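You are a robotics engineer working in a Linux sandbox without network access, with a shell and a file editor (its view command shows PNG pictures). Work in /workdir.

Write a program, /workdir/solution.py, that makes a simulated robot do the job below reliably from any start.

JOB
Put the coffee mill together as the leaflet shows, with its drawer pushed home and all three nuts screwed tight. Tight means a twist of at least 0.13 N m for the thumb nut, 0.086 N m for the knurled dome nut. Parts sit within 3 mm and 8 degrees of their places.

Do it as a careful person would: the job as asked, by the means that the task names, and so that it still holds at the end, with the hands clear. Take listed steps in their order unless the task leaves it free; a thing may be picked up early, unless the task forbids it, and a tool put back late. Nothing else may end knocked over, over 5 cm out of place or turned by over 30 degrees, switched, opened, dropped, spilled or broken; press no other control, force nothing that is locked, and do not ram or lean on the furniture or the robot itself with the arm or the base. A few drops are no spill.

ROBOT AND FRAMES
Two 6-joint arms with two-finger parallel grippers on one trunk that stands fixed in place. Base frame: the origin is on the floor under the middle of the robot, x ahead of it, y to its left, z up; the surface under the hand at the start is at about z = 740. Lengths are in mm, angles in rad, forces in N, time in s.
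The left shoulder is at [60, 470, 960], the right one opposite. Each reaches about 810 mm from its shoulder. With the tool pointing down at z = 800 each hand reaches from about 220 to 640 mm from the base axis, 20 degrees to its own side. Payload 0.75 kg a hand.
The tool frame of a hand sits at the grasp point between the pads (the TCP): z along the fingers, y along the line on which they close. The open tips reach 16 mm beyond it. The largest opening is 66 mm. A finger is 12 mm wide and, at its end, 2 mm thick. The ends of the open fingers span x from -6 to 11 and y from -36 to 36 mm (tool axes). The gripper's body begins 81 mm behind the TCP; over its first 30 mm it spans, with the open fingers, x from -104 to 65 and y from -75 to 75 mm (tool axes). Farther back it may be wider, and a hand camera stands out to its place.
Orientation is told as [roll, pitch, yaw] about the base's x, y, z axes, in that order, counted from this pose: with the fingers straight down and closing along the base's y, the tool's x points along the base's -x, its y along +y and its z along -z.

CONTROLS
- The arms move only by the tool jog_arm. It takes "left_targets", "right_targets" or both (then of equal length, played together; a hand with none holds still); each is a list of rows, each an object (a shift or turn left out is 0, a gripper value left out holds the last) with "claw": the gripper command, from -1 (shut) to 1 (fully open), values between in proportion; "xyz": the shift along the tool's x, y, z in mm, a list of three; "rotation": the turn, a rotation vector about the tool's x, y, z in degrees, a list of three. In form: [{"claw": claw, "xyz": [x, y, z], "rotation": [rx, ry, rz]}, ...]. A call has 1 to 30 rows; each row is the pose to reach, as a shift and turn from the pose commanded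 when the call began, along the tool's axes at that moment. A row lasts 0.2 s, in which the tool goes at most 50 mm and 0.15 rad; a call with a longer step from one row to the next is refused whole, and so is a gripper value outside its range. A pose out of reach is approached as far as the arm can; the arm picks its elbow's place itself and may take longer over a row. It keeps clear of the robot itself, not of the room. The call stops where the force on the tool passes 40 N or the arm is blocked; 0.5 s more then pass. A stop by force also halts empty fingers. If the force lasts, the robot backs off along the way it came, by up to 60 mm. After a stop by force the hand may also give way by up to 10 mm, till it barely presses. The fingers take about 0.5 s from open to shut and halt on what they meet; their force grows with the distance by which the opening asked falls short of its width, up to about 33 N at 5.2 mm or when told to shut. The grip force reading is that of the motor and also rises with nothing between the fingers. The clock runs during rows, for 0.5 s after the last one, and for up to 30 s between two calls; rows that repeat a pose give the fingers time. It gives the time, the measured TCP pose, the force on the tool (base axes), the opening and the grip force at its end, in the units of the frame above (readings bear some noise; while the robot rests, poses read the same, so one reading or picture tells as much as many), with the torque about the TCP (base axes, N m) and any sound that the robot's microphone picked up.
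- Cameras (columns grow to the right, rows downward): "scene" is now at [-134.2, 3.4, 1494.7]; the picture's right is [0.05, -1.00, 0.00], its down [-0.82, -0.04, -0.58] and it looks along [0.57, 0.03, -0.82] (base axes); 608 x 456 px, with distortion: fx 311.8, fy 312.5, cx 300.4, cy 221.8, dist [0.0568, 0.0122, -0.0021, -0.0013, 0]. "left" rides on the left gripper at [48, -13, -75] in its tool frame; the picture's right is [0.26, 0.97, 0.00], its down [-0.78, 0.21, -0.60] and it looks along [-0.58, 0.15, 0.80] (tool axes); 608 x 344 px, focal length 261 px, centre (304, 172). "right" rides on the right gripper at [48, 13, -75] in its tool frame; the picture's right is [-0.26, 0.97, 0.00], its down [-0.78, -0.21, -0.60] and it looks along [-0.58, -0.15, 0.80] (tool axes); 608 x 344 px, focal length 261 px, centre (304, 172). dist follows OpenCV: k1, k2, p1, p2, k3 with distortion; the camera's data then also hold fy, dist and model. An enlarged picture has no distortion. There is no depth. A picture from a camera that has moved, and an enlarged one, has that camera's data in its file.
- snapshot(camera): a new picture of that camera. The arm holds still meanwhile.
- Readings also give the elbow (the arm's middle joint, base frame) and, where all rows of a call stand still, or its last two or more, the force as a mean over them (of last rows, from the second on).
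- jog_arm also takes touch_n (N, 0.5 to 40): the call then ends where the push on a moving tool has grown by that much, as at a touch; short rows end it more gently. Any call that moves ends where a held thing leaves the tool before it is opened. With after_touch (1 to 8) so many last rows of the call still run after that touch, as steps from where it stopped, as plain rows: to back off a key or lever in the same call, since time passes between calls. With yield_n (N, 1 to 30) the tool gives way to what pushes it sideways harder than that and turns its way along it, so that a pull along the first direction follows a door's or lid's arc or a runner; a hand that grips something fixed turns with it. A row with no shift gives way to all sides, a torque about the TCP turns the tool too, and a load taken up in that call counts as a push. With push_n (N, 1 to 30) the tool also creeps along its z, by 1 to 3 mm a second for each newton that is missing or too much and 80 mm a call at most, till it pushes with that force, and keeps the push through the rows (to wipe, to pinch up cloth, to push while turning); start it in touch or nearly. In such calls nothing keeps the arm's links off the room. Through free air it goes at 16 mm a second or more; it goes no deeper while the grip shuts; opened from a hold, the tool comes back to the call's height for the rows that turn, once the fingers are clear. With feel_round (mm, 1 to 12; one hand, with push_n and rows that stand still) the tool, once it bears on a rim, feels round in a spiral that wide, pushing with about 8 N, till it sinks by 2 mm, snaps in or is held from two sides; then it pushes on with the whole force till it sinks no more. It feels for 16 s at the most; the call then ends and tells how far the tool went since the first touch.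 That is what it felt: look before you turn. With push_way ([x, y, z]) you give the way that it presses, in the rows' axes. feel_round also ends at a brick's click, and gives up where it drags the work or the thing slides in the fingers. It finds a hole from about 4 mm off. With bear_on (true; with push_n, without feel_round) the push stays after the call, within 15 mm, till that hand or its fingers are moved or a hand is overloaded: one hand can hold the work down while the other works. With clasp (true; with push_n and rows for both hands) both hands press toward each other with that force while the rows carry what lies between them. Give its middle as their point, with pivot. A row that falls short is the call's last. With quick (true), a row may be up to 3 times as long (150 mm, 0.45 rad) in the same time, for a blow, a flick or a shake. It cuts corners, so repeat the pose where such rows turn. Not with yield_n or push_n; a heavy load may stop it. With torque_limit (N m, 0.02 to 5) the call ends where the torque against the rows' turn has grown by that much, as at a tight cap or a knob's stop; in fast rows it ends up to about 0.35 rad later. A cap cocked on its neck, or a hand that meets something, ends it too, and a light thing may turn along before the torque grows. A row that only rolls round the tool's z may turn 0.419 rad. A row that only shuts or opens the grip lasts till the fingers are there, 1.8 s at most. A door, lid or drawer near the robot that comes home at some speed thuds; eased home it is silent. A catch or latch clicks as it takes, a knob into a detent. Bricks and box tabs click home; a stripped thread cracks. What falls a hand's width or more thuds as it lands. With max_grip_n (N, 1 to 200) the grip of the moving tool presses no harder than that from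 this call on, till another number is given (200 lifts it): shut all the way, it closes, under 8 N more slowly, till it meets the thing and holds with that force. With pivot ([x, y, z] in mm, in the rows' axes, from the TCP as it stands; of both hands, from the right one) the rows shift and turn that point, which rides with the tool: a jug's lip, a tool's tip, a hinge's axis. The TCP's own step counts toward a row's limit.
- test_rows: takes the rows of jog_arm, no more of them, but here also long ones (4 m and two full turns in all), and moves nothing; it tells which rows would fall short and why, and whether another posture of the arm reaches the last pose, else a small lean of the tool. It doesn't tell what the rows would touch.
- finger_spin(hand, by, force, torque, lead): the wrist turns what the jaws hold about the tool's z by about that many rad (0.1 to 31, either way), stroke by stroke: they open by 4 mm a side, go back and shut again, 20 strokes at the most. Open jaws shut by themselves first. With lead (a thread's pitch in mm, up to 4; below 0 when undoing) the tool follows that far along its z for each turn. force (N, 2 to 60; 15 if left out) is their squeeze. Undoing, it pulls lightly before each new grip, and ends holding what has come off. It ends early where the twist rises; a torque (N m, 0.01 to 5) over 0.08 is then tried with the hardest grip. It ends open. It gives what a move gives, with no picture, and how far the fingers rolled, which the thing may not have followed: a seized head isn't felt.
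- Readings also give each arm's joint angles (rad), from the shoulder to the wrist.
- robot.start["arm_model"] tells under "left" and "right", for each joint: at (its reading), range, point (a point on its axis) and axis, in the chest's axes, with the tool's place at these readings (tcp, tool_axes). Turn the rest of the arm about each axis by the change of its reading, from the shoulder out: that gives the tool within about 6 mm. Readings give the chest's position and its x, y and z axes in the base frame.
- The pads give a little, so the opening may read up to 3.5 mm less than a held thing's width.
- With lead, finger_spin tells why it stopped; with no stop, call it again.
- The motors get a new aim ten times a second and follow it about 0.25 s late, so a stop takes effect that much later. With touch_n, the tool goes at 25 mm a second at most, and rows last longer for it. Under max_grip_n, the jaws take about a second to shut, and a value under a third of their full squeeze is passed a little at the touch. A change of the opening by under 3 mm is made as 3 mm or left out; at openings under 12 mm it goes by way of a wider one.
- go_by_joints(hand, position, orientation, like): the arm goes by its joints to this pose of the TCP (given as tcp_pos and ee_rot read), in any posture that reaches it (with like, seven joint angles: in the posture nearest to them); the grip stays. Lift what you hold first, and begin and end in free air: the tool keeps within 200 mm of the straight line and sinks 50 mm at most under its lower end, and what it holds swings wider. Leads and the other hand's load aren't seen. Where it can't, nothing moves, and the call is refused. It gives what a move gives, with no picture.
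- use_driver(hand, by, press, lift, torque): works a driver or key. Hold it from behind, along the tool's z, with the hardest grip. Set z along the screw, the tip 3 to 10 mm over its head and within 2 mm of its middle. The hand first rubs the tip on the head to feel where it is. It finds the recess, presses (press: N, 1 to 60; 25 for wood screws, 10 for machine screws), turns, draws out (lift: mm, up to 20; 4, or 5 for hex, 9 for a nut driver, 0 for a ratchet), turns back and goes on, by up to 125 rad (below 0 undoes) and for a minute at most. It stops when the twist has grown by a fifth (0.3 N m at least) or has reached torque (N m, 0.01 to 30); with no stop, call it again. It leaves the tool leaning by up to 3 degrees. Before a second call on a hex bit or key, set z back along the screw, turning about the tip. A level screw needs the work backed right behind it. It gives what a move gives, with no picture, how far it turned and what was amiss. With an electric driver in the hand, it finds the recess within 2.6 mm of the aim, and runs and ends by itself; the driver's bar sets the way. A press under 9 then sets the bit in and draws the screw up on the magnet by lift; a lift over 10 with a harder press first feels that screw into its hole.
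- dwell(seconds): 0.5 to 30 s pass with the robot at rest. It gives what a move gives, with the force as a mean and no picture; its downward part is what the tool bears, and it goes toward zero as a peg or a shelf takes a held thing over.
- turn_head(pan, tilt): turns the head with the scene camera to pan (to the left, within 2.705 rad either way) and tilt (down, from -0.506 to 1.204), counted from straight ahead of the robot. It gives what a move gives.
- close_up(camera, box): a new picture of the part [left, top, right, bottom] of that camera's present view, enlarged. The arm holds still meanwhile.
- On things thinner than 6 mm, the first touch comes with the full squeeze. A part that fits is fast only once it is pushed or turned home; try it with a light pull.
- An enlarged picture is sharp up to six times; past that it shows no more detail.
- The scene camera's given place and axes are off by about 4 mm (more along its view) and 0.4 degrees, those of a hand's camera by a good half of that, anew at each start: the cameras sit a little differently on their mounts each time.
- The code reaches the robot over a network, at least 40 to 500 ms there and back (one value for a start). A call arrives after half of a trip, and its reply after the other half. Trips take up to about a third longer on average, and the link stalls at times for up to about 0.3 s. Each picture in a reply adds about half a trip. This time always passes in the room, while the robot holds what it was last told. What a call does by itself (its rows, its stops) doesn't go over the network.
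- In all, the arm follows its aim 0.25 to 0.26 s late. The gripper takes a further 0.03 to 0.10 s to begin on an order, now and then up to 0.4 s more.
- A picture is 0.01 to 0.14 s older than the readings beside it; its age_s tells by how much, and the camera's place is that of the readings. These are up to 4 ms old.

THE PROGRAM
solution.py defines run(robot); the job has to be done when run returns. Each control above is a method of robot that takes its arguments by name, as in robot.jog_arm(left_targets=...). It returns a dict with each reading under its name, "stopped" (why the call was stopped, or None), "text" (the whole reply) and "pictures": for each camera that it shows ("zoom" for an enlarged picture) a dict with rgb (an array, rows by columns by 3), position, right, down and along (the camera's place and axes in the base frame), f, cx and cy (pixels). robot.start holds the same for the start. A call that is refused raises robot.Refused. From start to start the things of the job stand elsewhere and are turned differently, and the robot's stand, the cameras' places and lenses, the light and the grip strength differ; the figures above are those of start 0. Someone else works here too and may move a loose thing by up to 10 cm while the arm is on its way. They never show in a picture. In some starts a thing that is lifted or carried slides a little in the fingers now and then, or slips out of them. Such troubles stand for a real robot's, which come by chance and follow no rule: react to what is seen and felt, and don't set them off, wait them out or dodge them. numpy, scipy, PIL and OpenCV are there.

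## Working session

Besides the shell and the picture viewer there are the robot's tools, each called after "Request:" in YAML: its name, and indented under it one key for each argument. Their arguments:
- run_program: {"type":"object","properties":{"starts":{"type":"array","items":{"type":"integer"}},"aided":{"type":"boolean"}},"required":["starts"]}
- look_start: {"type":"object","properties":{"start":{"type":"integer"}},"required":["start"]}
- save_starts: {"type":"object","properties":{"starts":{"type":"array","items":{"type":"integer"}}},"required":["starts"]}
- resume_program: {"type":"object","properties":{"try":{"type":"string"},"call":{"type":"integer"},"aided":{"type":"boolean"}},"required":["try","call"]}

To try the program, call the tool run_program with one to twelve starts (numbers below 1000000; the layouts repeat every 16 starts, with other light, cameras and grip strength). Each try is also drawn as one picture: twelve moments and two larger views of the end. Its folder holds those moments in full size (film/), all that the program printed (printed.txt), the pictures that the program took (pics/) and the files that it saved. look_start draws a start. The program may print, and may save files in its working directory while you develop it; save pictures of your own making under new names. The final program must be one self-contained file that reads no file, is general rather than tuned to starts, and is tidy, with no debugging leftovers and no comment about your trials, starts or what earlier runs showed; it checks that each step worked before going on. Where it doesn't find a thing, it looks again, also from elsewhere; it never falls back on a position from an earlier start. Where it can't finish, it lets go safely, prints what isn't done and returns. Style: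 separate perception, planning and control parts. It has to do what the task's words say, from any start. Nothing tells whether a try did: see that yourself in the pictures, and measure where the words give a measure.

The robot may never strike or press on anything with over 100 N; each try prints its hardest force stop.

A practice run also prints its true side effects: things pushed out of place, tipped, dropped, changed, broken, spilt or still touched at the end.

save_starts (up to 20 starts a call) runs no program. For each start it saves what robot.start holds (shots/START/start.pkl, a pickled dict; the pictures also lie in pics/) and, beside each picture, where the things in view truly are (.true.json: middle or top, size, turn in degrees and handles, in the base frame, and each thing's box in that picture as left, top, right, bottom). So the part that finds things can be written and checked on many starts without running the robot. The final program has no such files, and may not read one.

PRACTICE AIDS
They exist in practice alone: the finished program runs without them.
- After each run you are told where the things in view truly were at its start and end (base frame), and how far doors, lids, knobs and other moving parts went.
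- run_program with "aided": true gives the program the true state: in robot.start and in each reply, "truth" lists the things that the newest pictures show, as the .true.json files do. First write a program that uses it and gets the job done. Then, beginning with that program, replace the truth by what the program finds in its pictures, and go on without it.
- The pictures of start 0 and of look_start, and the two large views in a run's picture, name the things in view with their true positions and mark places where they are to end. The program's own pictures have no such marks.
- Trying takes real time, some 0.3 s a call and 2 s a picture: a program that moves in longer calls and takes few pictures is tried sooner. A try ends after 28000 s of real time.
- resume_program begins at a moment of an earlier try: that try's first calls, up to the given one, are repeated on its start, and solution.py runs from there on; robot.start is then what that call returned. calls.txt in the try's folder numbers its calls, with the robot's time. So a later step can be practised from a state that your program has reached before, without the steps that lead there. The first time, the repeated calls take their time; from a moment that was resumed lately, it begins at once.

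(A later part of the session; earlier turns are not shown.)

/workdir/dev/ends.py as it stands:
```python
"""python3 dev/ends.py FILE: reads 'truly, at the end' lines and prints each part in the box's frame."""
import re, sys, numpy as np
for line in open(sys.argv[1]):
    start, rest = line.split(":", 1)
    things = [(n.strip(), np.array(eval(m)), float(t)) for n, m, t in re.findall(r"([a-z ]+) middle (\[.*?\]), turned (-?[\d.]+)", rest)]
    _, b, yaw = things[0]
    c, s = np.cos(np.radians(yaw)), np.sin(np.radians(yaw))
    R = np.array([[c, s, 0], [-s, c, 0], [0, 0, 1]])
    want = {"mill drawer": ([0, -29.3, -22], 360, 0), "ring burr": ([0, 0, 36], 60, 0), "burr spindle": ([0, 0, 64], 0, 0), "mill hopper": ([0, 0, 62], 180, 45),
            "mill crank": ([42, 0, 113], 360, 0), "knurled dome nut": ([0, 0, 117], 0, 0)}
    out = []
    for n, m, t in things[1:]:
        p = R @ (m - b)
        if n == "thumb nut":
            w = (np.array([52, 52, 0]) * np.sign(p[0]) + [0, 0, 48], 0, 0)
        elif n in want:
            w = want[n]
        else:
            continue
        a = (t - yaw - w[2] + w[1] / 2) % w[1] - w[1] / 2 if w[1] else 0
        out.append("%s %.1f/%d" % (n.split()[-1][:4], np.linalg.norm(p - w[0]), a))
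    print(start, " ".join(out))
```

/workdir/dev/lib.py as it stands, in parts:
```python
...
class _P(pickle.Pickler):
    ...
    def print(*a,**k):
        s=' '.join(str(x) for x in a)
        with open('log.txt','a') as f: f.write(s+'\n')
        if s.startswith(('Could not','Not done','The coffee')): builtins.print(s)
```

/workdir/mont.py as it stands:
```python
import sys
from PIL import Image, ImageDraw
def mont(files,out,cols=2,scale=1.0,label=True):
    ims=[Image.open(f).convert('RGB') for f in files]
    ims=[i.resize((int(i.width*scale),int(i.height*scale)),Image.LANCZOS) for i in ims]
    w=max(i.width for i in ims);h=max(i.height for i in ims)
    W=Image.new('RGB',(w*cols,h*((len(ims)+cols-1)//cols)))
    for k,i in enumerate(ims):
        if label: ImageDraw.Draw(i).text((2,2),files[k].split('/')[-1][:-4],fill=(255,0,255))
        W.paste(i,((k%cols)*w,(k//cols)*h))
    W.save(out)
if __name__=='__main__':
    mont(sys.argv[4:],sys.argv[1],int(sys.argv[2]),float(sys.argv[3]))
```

```bash
cd /workdir; cat > /tmp/e061.txt <<'E'
305: coffee mill box middle [295.0, -83.0, 791.0], turned 173.0 degrees; mill drawer middle [299.0, -54.0, 769.0], turned 173.0 degrees; ring burr middle [295.0, -82.0, 827.0], turned -67.0 degrees; burr spindle middle [295.0, -83.0, 855.0], turned -82.0 degrees; mill hopper middle [295.0, -82.0, 853.0], turned -142.0 degrees; mill crank middle [253.0, -77.0, 903.0], turned 174.0 degrees; thumb nut middle [353.0, -38.0, 839.0], turned -99.0 degrees; thumb nut middle [237.0, -128.0, 839.0], turned 71.0 degrees; knurled dome nut middle [294.0, -81.0, 908.0], turned 22.0 degrees
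306: coffee mill box middle [304.0, -24.0, 791.0], turned -178.0 degrees; mill drawer middle [302.0, 5.0, 769.0], turned -179.0 degrees; ring burr middle [303.0, -24.0, 827.0], turned -58.0 degrees; burr spindle middle [303.0, -24.0, 855.0], turned -134.0 degrees; mill hopper middle [303.0, -23.0, 853.0], turned -133.0 degrees; mill crank middle [261.0, -24.0, 903.0], turned -179.0 degrees; thumb nut middle [253.0, -78.0, 839.0], turned -160.0 degrees; thumb nut middle [354.0, 29.0, 839.0], turned 91.0 degrees; knurled dome nut middle [302.0, -23.0, 908.0], turned -42.0 degrees
307: coffee mill box middle [304.0, -80.0, 791.0], turned 180.0 degrees; mill drawer middle [303.0, -51.0, 769.0], turned 180.0 degrees; ring burr middle [303.0, -80.0, 827.0], turned -59.0 degrees; burr spindle middle [303.0, -79.0, 855.0], turned -76.0 degrees; mill hopper middle [303.0, -79.0, 853.0], turned -135.0 degrees; mill crank middle [260.0, -79.0, 903.0], turned 180.0 degrees; thumb nut middle [356.0, -28.0, 839.0], turned -160.0 degrees; thumb nut middle [252.0, -132.0, 839.0], turned 127.0 degrees; knurled dome nut middle [302.0, -79.0, 908.0], turned -48.0 degrees
308: coffee mill box middle [294.0, -85.0, 791.0], turned -179.0 degrees; mill drawer middle [293.0, -56.0, 769.0], turned -179.0 degrees; ring burr middle [294.0, -85.0, 827.0], turned -119.0 degrees; burr spindle middle [293.0, -85.0, 855.0], turned -76.0 degrees; mill hopper middle [294.0, -85.0, 853.0], turned -134.0 degrees; mill crank middle [251.0, -84.0, 904.0], turned 180.0 degrees; thumb nut middle [243.0, -138.0, 839.0], turned 70.0 degrees; thumb nut middle [345.0, -32.0, 839.0], turned -142.0 degrees; knurled dome nut middle [293.0, -84.0, 908.0], turned 178.0 degrees
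309: coffee mill box middle [311.0, -63.0, 791.0], turned -178.0 degrees; mill drawer middle [310.0, -34.0, 769.0], turned -178.0 degrees; ring burr middle [312.0, -63.0, 827.0], turned -179.0 degrees; burr spindle middle [311.0, -62.0, 855.0], turned -74.0 degrees; mill hopper middle [311.0, -62.0, 853.0], turned -133.0 degrees; mill crank middle [269.0, -63.0, 903.0], turned -178.0 degrees; thumb nut middle [261.0, -117.0, 839.0], turned 153.0 degrees; thumb nut middle [362.0, -10.0, 839.0], turned -113.0 degrees; knurled dome nut middle [310.0, -61.0, 908.0], turned 46.0 degrees
310: coffee mill box middle [309.0, -75.0, 791.0], turned -176.0 degrees; mill drawer middle [306.0, -46.0, 769.0], turned -176.0 degrees; ring burr middle [308.0, -75.0, 827.0], turned -56.0 degrees; burr spindle middle [308.0, -75.0, 855.0], turned -71.0 degrees; mill hopper middle [308.0, -75.0, 853.0], turned 49.0 degrees; mill crank middle [266.0, -77.0, 903.0], turned -176.0 degrees; thumb nut middle [357.0, -19.0, 839.0], turned 71.0 degrees; thumb nut middle [261.0, -131.0, 839.0], turned -142.0 degrees; knurled dome nut middle [307.0, -74.0, 908.0], turned -115.0 degrees
311: coffee mill box middle [289.0, -74.0, 791.0], turned 173.0 degrees; mill drawer middle [292.0, -45.0, 769.0], turned 173.0 degrees; ring burr middle [289.0, -73.0, 827.0], turned -67.0 degrees; burr spindle middle [288.0, -74.0, 855.0], turned -83.0 degrees; mill hopper middle [289.0, -74.0, 853.0], turned -142.0 degrees; mill crank middle [246.0, -68.0, 903.0], turned 172.0 degrees; thumb nut middle [347.0, -28.0, 839.0], turned -175.0 degrees; thumb nut middle [231.0, -119.0, 839.0], turned 56.0 degrees; knurled dome nut middle [287.0, -74.0, 908.0], turned 77.0 degrees
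312: coffee mill box middle [307.0, -82.0, 791.0], turned -179.0 degrees; mill drawer middle [307.0, -53.0, 769.0], turned -179.0 degrees; ring burr middle [307.0, -82.0, 827.0], turned -118.0 degrees; burr spindle middle [307.0, -82.0, 855.0], turned -74.0 degrees; mill hopper middle [307.0, -81.0, 853.0], turned -133.0 degrees; mill crank middle [265.0, -82.0, 903.0], turned -179.0 degrees; thumb nut middle [257.0, -135.0, 839.0], turned -70.0 degrees; thumb nut middle [358.0, -29.0, 839.0], turned -159.0 degrees; knurled dome nut middle [306.0, -81.0, 908.0], turned 150.0 degrees
313: coffee mill box middle [307.0, -82.0, 791.0], turned 178.0 degrees; mill drawer middle [308.0, -53.0, 769.0], turned 178.0 degrees; ring burr middle [307.0, -82.0, 827.0], turned -2.0 degrees; burr spindle middle [306.0, -82.0, 855.0], turned -78.0 degrees; mill hopper middle [307.0, -82.0, 853.0], turned -137.0 degrees; mill crank middle [264.0, -80.0, 903.0], turned 178.0 degrees; thumb nut middle [361.0, -32.0, 839.0], turned 170.0 degrees; thumb nut middle [253.0, -133.0, 839.0], turned -56.0 degrees; knurled dome nut middle [305.0, -81.0, 908.0], turned 40.0 degrees
314: coffee mill box middle [290.0, -73.0, 791.0], turned -177.0 degrees; mill drawer middle [288.0, -44.0, 769.0], turned -177.0 degrees; ring burr middle [289.0, -73.0, 827.0], turned -57.0 degrees; burr spindle middle [289.0, -73.0, 855.0], turned -73.0 degrees; mill hopper middle [289.0, -73.0, 853.0], turned 48.0 degrees; mill crank middle [246.0, -74.0, 903.0], turned -178.0 degrees; thumb nut middle [241.0, -128.0, 839.0], turned 98.0 degrees; thumb nut middle [339.0, -19.0, 839.0], turned 135.0 degrees; knurled dome nut middle [288.0, -73.0, 908.0], turned 73.0 degrees
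315: coffee mill box middle [301.0, -78.0, 791.0], turned 177.0 degrees; mill drawer middle [302.0, -49.0, 769.0], turned 177.0 degrees; ring burr middle [301.0, -78.0, 827.0], turned 117.0 degrees; burr spindle middle [301.0, -77.0, 855.0], turned -79.0 degrees; mill hopper middle [301.0, -77.0, 853.0], turned -138.0 degrees; mill crank middle [258.0, -75.0, 903.0], turned 177.0 degrees; thumb nut middle [247.0, -127.0, 839.0], turned -126.0 degrees; thumb nut middle [356.0, -29.0, 839.0], turned -31.0 degrees; knurled dome nut middle [300.0, -76.0, 908.0], turned 22.0 degrees
316: coffee mill box middle [288.0, -79.0, 791.0], turned -177.0 degrees; mill drawer middle [286.0, -50.0, 769.0], turned -177.0 degrees; ring burr middle [288.0, -79.0, 827.0], turned 123.0 degrees; burr spindle middle [287.0, -79.0, 855.0], turned -14.0 degrees; mill hopper middle [288.0, -79.0, 853.0], turned -132.0 degrees; mill crank middle [245.0, -80.0, 903.0], turned -178.0 degrees; thumb nut middle [239.0, -134.0, 839.0], turned -69.0 degrees; thumb nut middle [338.0, -25.0, 839.0], turned 28.0 degrees; knurled dome nut middle [287.0, -79.0, 908.0], turned 169.0 degrees
E
python3 dev/ends.py /tmp/e061.txt; ls runs/061_start316; ls runs/061_start316/pics | wc -l; sed -n 80,330p runs/061_start316/calls.txt | awk '{printf "%s:%s:%s ", $1,$2,substr($4,1,1)}' | fold -w 200
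```

```text
305 draw 0.4/0 burr 1.0/0 spin 0.0/0 hopp 1.0/0 cran 1.4/1 nut 0.3/0 nut 0.3/0 nut 2.2/0
306 draw 1.0/-1 burr 1.0/0 spin 1.0/0 hopp 1.4/0 cran 2.0/-1 nut 0.9/0 nut 0.8/0 nut 2.2/0
307 draw 1.0/0 burr 1.0/1 spin 1.4/0 hopp 1.4/0 cran 2.4/0 nut 0.0/0 nut 0.0/0 nut 2.2/0
308 draw 0.6/0 burr 0.0/0 spin 1.0/0 hopp 0.0/0 cran 2.0/-1 nut 0.1/0 nut 0.1/0 nut 1.4/0
309 draw 0.3/0 burr 1.0/-1 spin 1.0/0 hopp 1.0/0 cran 1.8/0 nut 0.3/0 nut 1.2/0 nut 2.2/0
310 draw 1.0/0 burr 1.0/0 spin 1.0/0 hopp 1.0/0 cran 1.8/0 nut 0.6/0 nut 0.6/0 nut 2.2/0
311 draw 0.6/0 burr 1.0/0 spin 1.0/0 hopp 0.0/0 cran 1.9/-1 nut 0.7/0 nut 0.3/0 nut 2.0/0
312 draw 0.6/0 burr 0.0/1 spin 0.0/0 hopp 1.0/1 cran 1.2/0 nut 1.1/0 nut 0.1/0 nut 1.4/0
313 draw 0.3/0 burr 0.0/0 spin 1.0/0 hopp 0.0/0 cran 1.5/0 nut 0.3/0 nut 0.9/0 nut 2.2/0
314 draw 0.5/0 burr 1.0/0 spin 1.0/0 hopp 1.0/0 cran 2.6/-1 nut 0.4/0 nut 0.7/0 nut 2.0/0
315 draw 0.6/0 burr 0.0/0 spin 1.0/0 hopp 1.0/0 cran 1.7/0 nut 0.7/0 nut 0.4/0 nut 2.2/0
316 draw 0.5/0 burr 0.0/0 spin 1.0/0 hopp 0.0/0 cran 1.9/-1 nut 0.4/0 nut 1.0/0 nut 1.0/0
calls.txt
film
film.png
pics
printed.txt
solution.py
342
80:157.5:j 81:159.0:j 82:160.4:j 83:162.0:j 84:163.2:j 85:163.6:c 86:166.1:j 87:166.5:c 88:167.8:j 89:169.4:j 90:170.4:j 91:172.4:j 92:172.8:c 93:173.4:c 94:175.1:j 95:176.8:j 96:179.8:j 97:182.0:j 98
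:183.7:j 99:184.0:c 100:188.0:j 101:188.4:c 102:190.1:j 103:190.5:c 104:192.1:j 105:193.5:j 106:195.0:j 107:196.6:j 108:198.0:j 109:199.5:j 110:201.3:j 111:203.1:j 112:203.4:c 113:209.6:j 114:209.9:c 
115:211.3:j 116:211.7:c 117:213.3:j 118:214.8:j 119:215.1:c 120:217.0:j 121:218.4:j 122:219.9:j 123:221.3:j 124:222.7:j 125:223.0:c 126:224.6:j 127:226.2:j 128:227.6:j 129:227.9:c 130:231.3:j 131:231.
6:c 132:233.3:j 133:233.7:c 134:235.5:j 135:236.9:j 136:238.3:j 137:239.6:j 138:241.4:j 139:241.7:c 140:246.9:j 141:247.2:c 142:249.3:j 143:249.6:c 144:251.7:j 145:253.1:j 146:253.4:c 147:255.3:j 148:
257.0:j 149:258.4:j 150:259.9:j 151:261.4:j 152:262.8:j 153:264.2:j 154:265.7:j 155:267.1:j 156:268.6:j 157:270.1:j 158:271.4:j 159:272.8:j 160:273.1:c 161:275.2:j 162:276.7:j 163:278.1:j 164:279.6:j 
165:281.0:j 166:282.4:j 167:283.9:j 168:285.3:j 169:286.7:j 170:288.2:j 171:289.7:j 172:291.1:j 173:292.5:j 174:293.9:j 175:295.2:j 176:296.7:j 177:297.0:c 178:298.8:j 179:300.3:j 180:301.7:j 181:303.
1:j 182:304.6:j 183:306.0:j 184:307.4:j 185:308.9:j 186:310.3:j 187:311.7:j 188:313.2:j 189:313.6:c 190:315.4:j 191:316.9:j 192:318.4:j 193:319.8:j 194:321.3:j 195:322.7:j 196:324.1:j 197:325.5:j 198:
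326.9:j 199:328.4:j 200:329.6:j 201:331.0:j 202:331.4:c 203:333.3:j 204:334.7:j 205:336.2:j 206:337.6:j 207:339.0:j 208:339.4:c 209:341.3:j 210:342.7:j 211:344.2:j 212:345.6:j 213:347.0:j 214:348.5:j 
215:350.0:j 216:351.6:j 217:353.1:j 218:353.4:c 219:355.6:j 220:356.1:c 221:359.3:j 222:363.3:j 223:366.9:j 224:367.3:c 225:367.8:c 226:368.2:c 227:368.8:c 228:369.3:c 229:369.9:c 230:381.8:j 231:382.
2:c 232:384.2:j 233:384.7:c 234:386.9:j 235:388.4:j 236:388.7:c 237:390.6:j 238:392.1:j 239:393.6:j 240:395.0:j 241:396.4:j 242:397.8:j 243:399.3:j 244:400.8:j 245:402.2:j 246:403.7:j 247:405.1:j 248:
406.6:j 249:408.0:j 250:409.5:j 251:409.8:c 252:411.7:j 253:413.2:j 254:414.6:j 255:416.2:j 256:417.6:j 257:419.0:j 258:420.6:j 259:421.0:c 260:423.9:j 261:427.9:j 262:431.7:j 263:432.1:c 264:432.5:c 
265:433.0:c 266:433.5:c 267:434.0:c 268:434.5:c 269:450.1:j 270:450.4:c 271:452.6:j 272:453.9:j 273:455.7:j 274:457.0:j 275:458.6:j 276:459.9:j 277:467.1:j 278:467.4:c 279:473.2:j 280:473.5:c 281:474.
0:c 282:474.4:c 283:474.9:c 284:475.4:c 285:475.9:c 286:484.0:j 287:484.4:c 288:486.1:j 289:486.4:c 290:490.7:j 291:494.0:j 292:494.4:c 293:497.1:j 294:497.5:c 295:499.1:c 296:502.1:j 297:502.4:c 298:
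506.3:j 299:508.8:j 300:509.2:c 301:512.2:j 302:514.2:j 303:514.6:c 304:517.1:j 305:520.6:j 306:521.0:c 307:522.7:c 308:533.8:j 309:534.2:c 310:536.1:j 311:536.5:c 312:537.9:j 313:539.4:j 314:540.8:j 
315:542.2:j 316:543.7:j 317:545.1:j 318:546.5:j 319:547.8:j 320:549.7:j 321:550.0:c 322:561.0:j 323:561.4:c 324:563.6:j 325:564.9:j 326:566.7:j 327:567.8:j 328:569.1:j 329:570.8:j 330:572.4:j 
```

View /workdir/runs/061_start316/film.png

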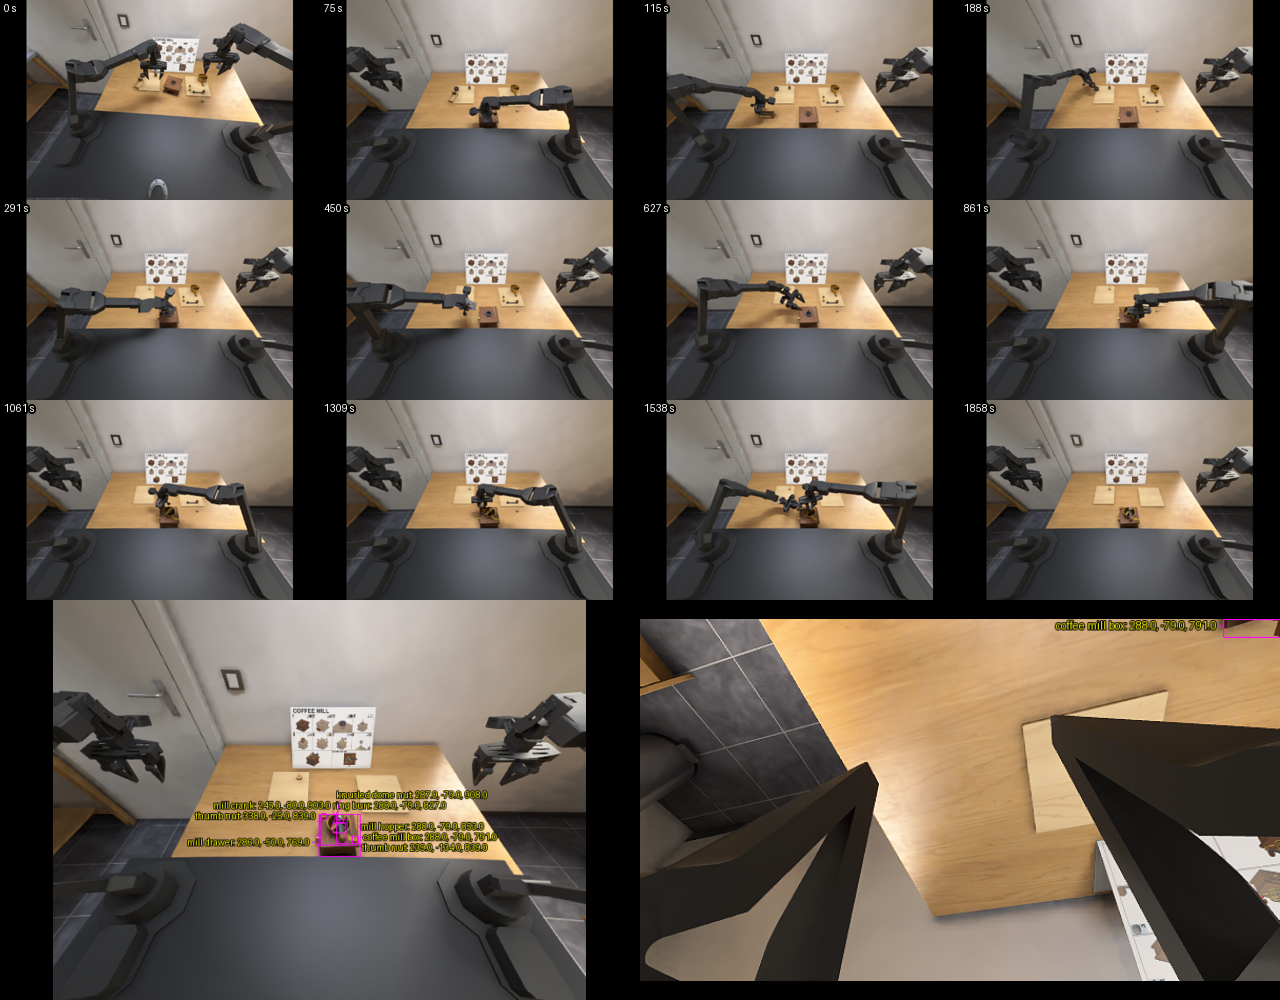

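```bash
cd /workdir; ls runs/061_start316/pics/*.png | xargs -n1 basename | tr '\n' ' ' | cut -c1-2200; python3 - <<'E'
import re
calls=[l.split() for l in open('/workdir/runs/061_start316/calls.txt')]
pic=[c for c in calls if c[3] in('close_up','snapshot')]
print([(i+1,c[0]) for i,c in enumerate(pic)][28:95])
E
```

```text
000_left.png 000_right.png 000_scene.png 001_zoom.png 002_zoom.png 007_scene.png 008_zoom.png 009_zoom.png 010_zoom.png 011_zoom.png 012_zoom.png 013_zoom.png 016_zoom.png 020_zoom.png 024_zoom.png 026_zoom.png 040_zoom.png 044_zoom.png 047_zoom.png 058_zoom.png 060_zoom.png 072_zoom.png 074_zoom.png 086_zoom.png 090_zoom.png 092_zoom.png 095_zoom.png 1022_zoom.png 103_zoom.png 1050_zoom.png 106_zoom.png 1070_zoom.png 1072_zoom.png 1074_zoom.png 1082_zoom.png 1087_zoom.png 1093_zoom.png 1094_zoom.png 111_zoom.png 112_zoom.png 119_zoom.png 122_zoom.png 124_zoom.png 134_zoom.png 137_zoom.png 139_zoom.png 142_zoom.png 149_zoom.png 153_zoom.png 155_zoom.png 158_zoom.png 164_zoom.png 167_zoom.png 169_zoom.png 172_zoom.png 187_zoom.png 206_zoom.png 219_zoom.png 233_zoom.png 239_zoom.png 250_zoom.png 252_zoom.png 257_zoom.png 258_zoom.png 259_zoom.png 260_zoom.png 261_zoom.png 262_zoom.png 265_zoom.png 267_zoom.png 270_zoom.png 286_zoom.png 294_zoom.png 299_zoom.png 300_zoom.png 301_zoom.png 302_zoom.png 303_zoom.png 304_zoom.png 307_zoom.png 315_zoom.png 317_zoom.png 318_zoom.png 320_zoom.png 321_zoom.png 322_zoom.png 323_zoom.png 325_zoom.png 327_zoom.png 330_zoom.png 332_zoom.png 333_zoom.png 336_zoom.png 339_zoom.png 342_zoom.png 345_zoom.png 346_zoom.png 349_zoom.png 351_zoom.png 361_zoom.png 363_zoom.png 373_zoom.png 375_zoom.png 380_zoom.png 384_zoom.png 386_zoom.png 389_zoom.png 398_zoom.png 404_zoom.png 409_zoom.png 412_zoom.png 414_zoom.png 424_zoom.png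 428_zoom.png 430_zoom.png 433_zoom.png 441_zoom.png 451_zoom.png 456_zoom.png 458_zoom.png 460_zoom.png 470_zoom.png 472_zoom.png 474_zoom.png 477_zoom.png 485_zoom.png 489_zoom.png 491_zoom.png 493_zoom.png 534_zoom.png 568_zoom.png 604_zoom.png 627_zoom.png 640_zoom.png 642_zoom.png 652_zoom.png 654_zoom.png 656_zoom.png 659_zoom.png 669_zoom.png 678_zoom.png 682_zoom.png 684_zoom.png 686_zoom.png 723_zoom.png 760_zoom.png 796_zoom.png 821_zoom.png 836_zoom.png 838_zoom.png 848_zoom.png 851_zoom.png 853_zoom.png 856_zoom.png 863_zoom.png 868_zoom.png 872_zoom.png 875_zoom.png 877_zoom.png 886_zoom.png 888_zoom.png 890_zoom.png 893_zoom.png 902_zoom.png 906_zoom.png 908_zoom.png 910_zoom.png 914_zoom.png 916_
[(29, '99'), (30, '101'), (31, '103'), (32, '112'), (33, '114'), (34, '116'), (35, '119'), (36, '125'), (37, '129'), (38, '131'), (39, '133'), (40, '139'), (41, '141'), (42, '143'), (43, '146'), (44, '160'), (45, '177'), (46, '189'), (47, '202'), (48, '208'), (49, '218'), (50, '220'), (51, '224'), (52, '225'), (53, '226'), (54, '227'), (55, '228'), (56, '229'), (57, '231'), (58, '233'), (59, '236'), (60, '251'), (61, '259'), (62, '263'), (63, '264'), (64, '265'), (65, '266'), (66, '267'), (67, '268'), (68, '270'), (69, '278'), (70, '280'), (71, '281'), (72, '282'), (73, '283'), (74, '284'), (75, '285'), (76, '287'), (77, '289'), (78, '292'), (79, '294'), (80, '295'), (81, '297'), (82, '300'), (83, '303'), (84, '306'), (85, '307'), (86, '309'), (87, '311'), (88, '321'), (89, '323'), (90, '332'), (91, '334'), (92, '339'), (93, '342'), (94, '344'), (95, '347')]
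```

```bash
cd /workdir/runs/061_start316/pics; python3 /workdir/mont.py /tmp/m.png 4 0.62 $(for n in 149 153 155 158 164 167 169 172 187 206 219 233 239 250 252 265 267 270 286 294; do echo ${n}_zoom.png; done); python3 /workdir/mont.py /tmp/m2.png 4 0.62 $(for n in 307 315 317 318 320 325 327 330 332 333 336 339 342 345 346 349 351 361 363 373 375 380 384 386 389 398 404 409; do echo ${n}_zoom.png; done)
```

```text
(no output)
```

View /tmp/m.png

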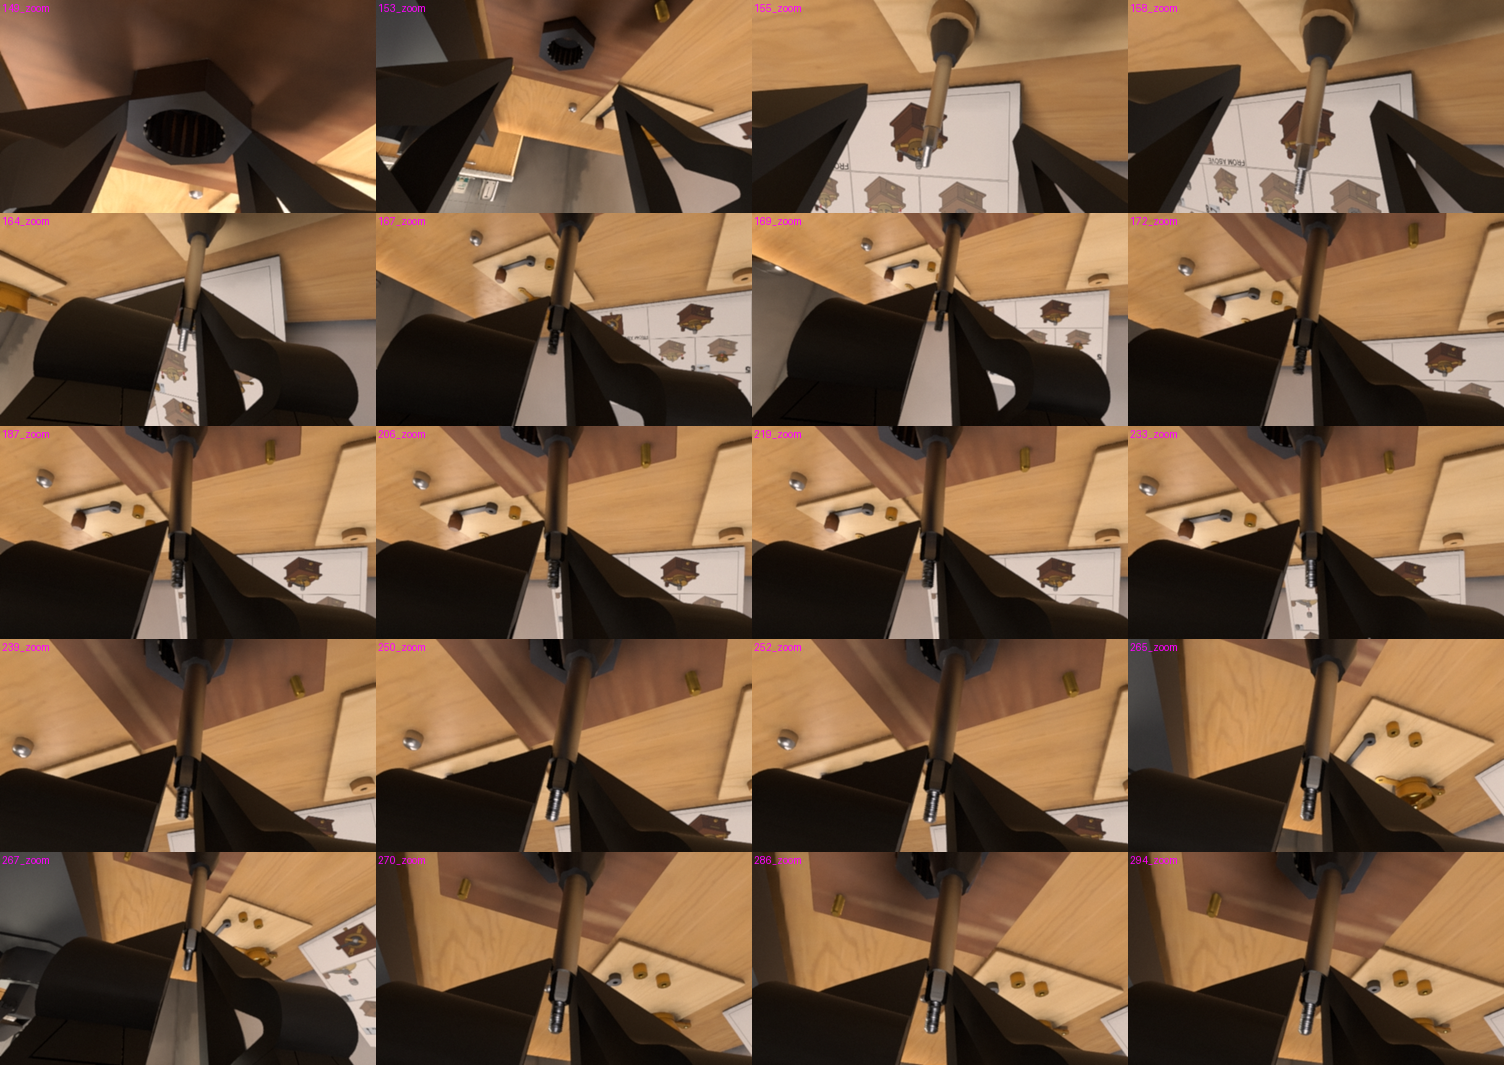

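View /tmp/m2.png

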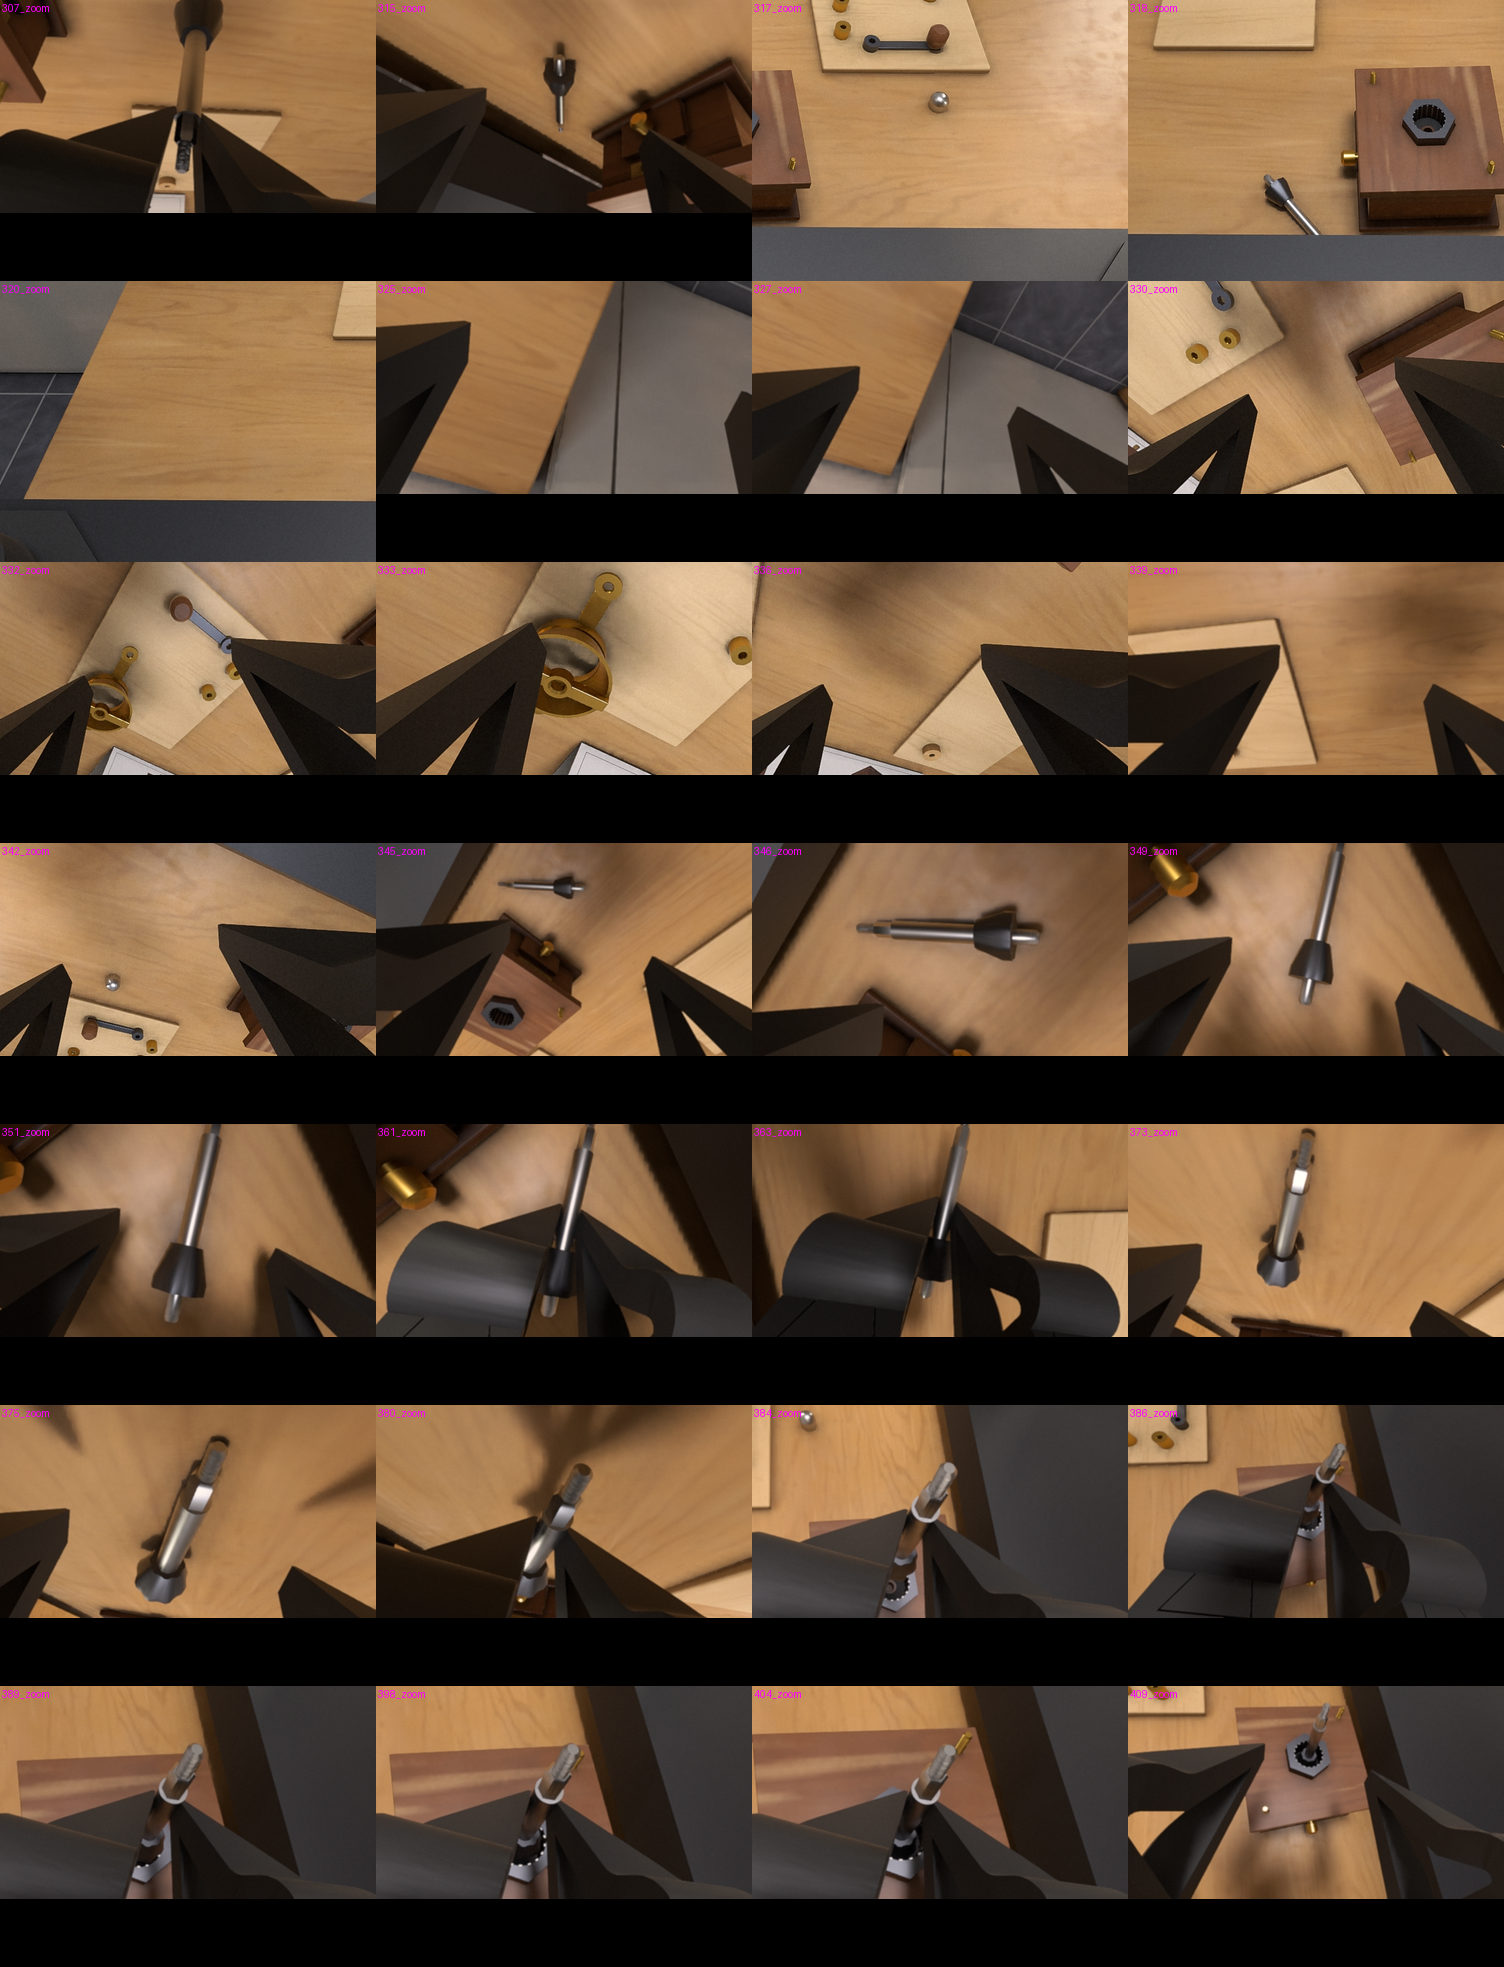

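```bash
cd /workdir; cmp solution.py solution_061.py
```

```text
(no output)
```

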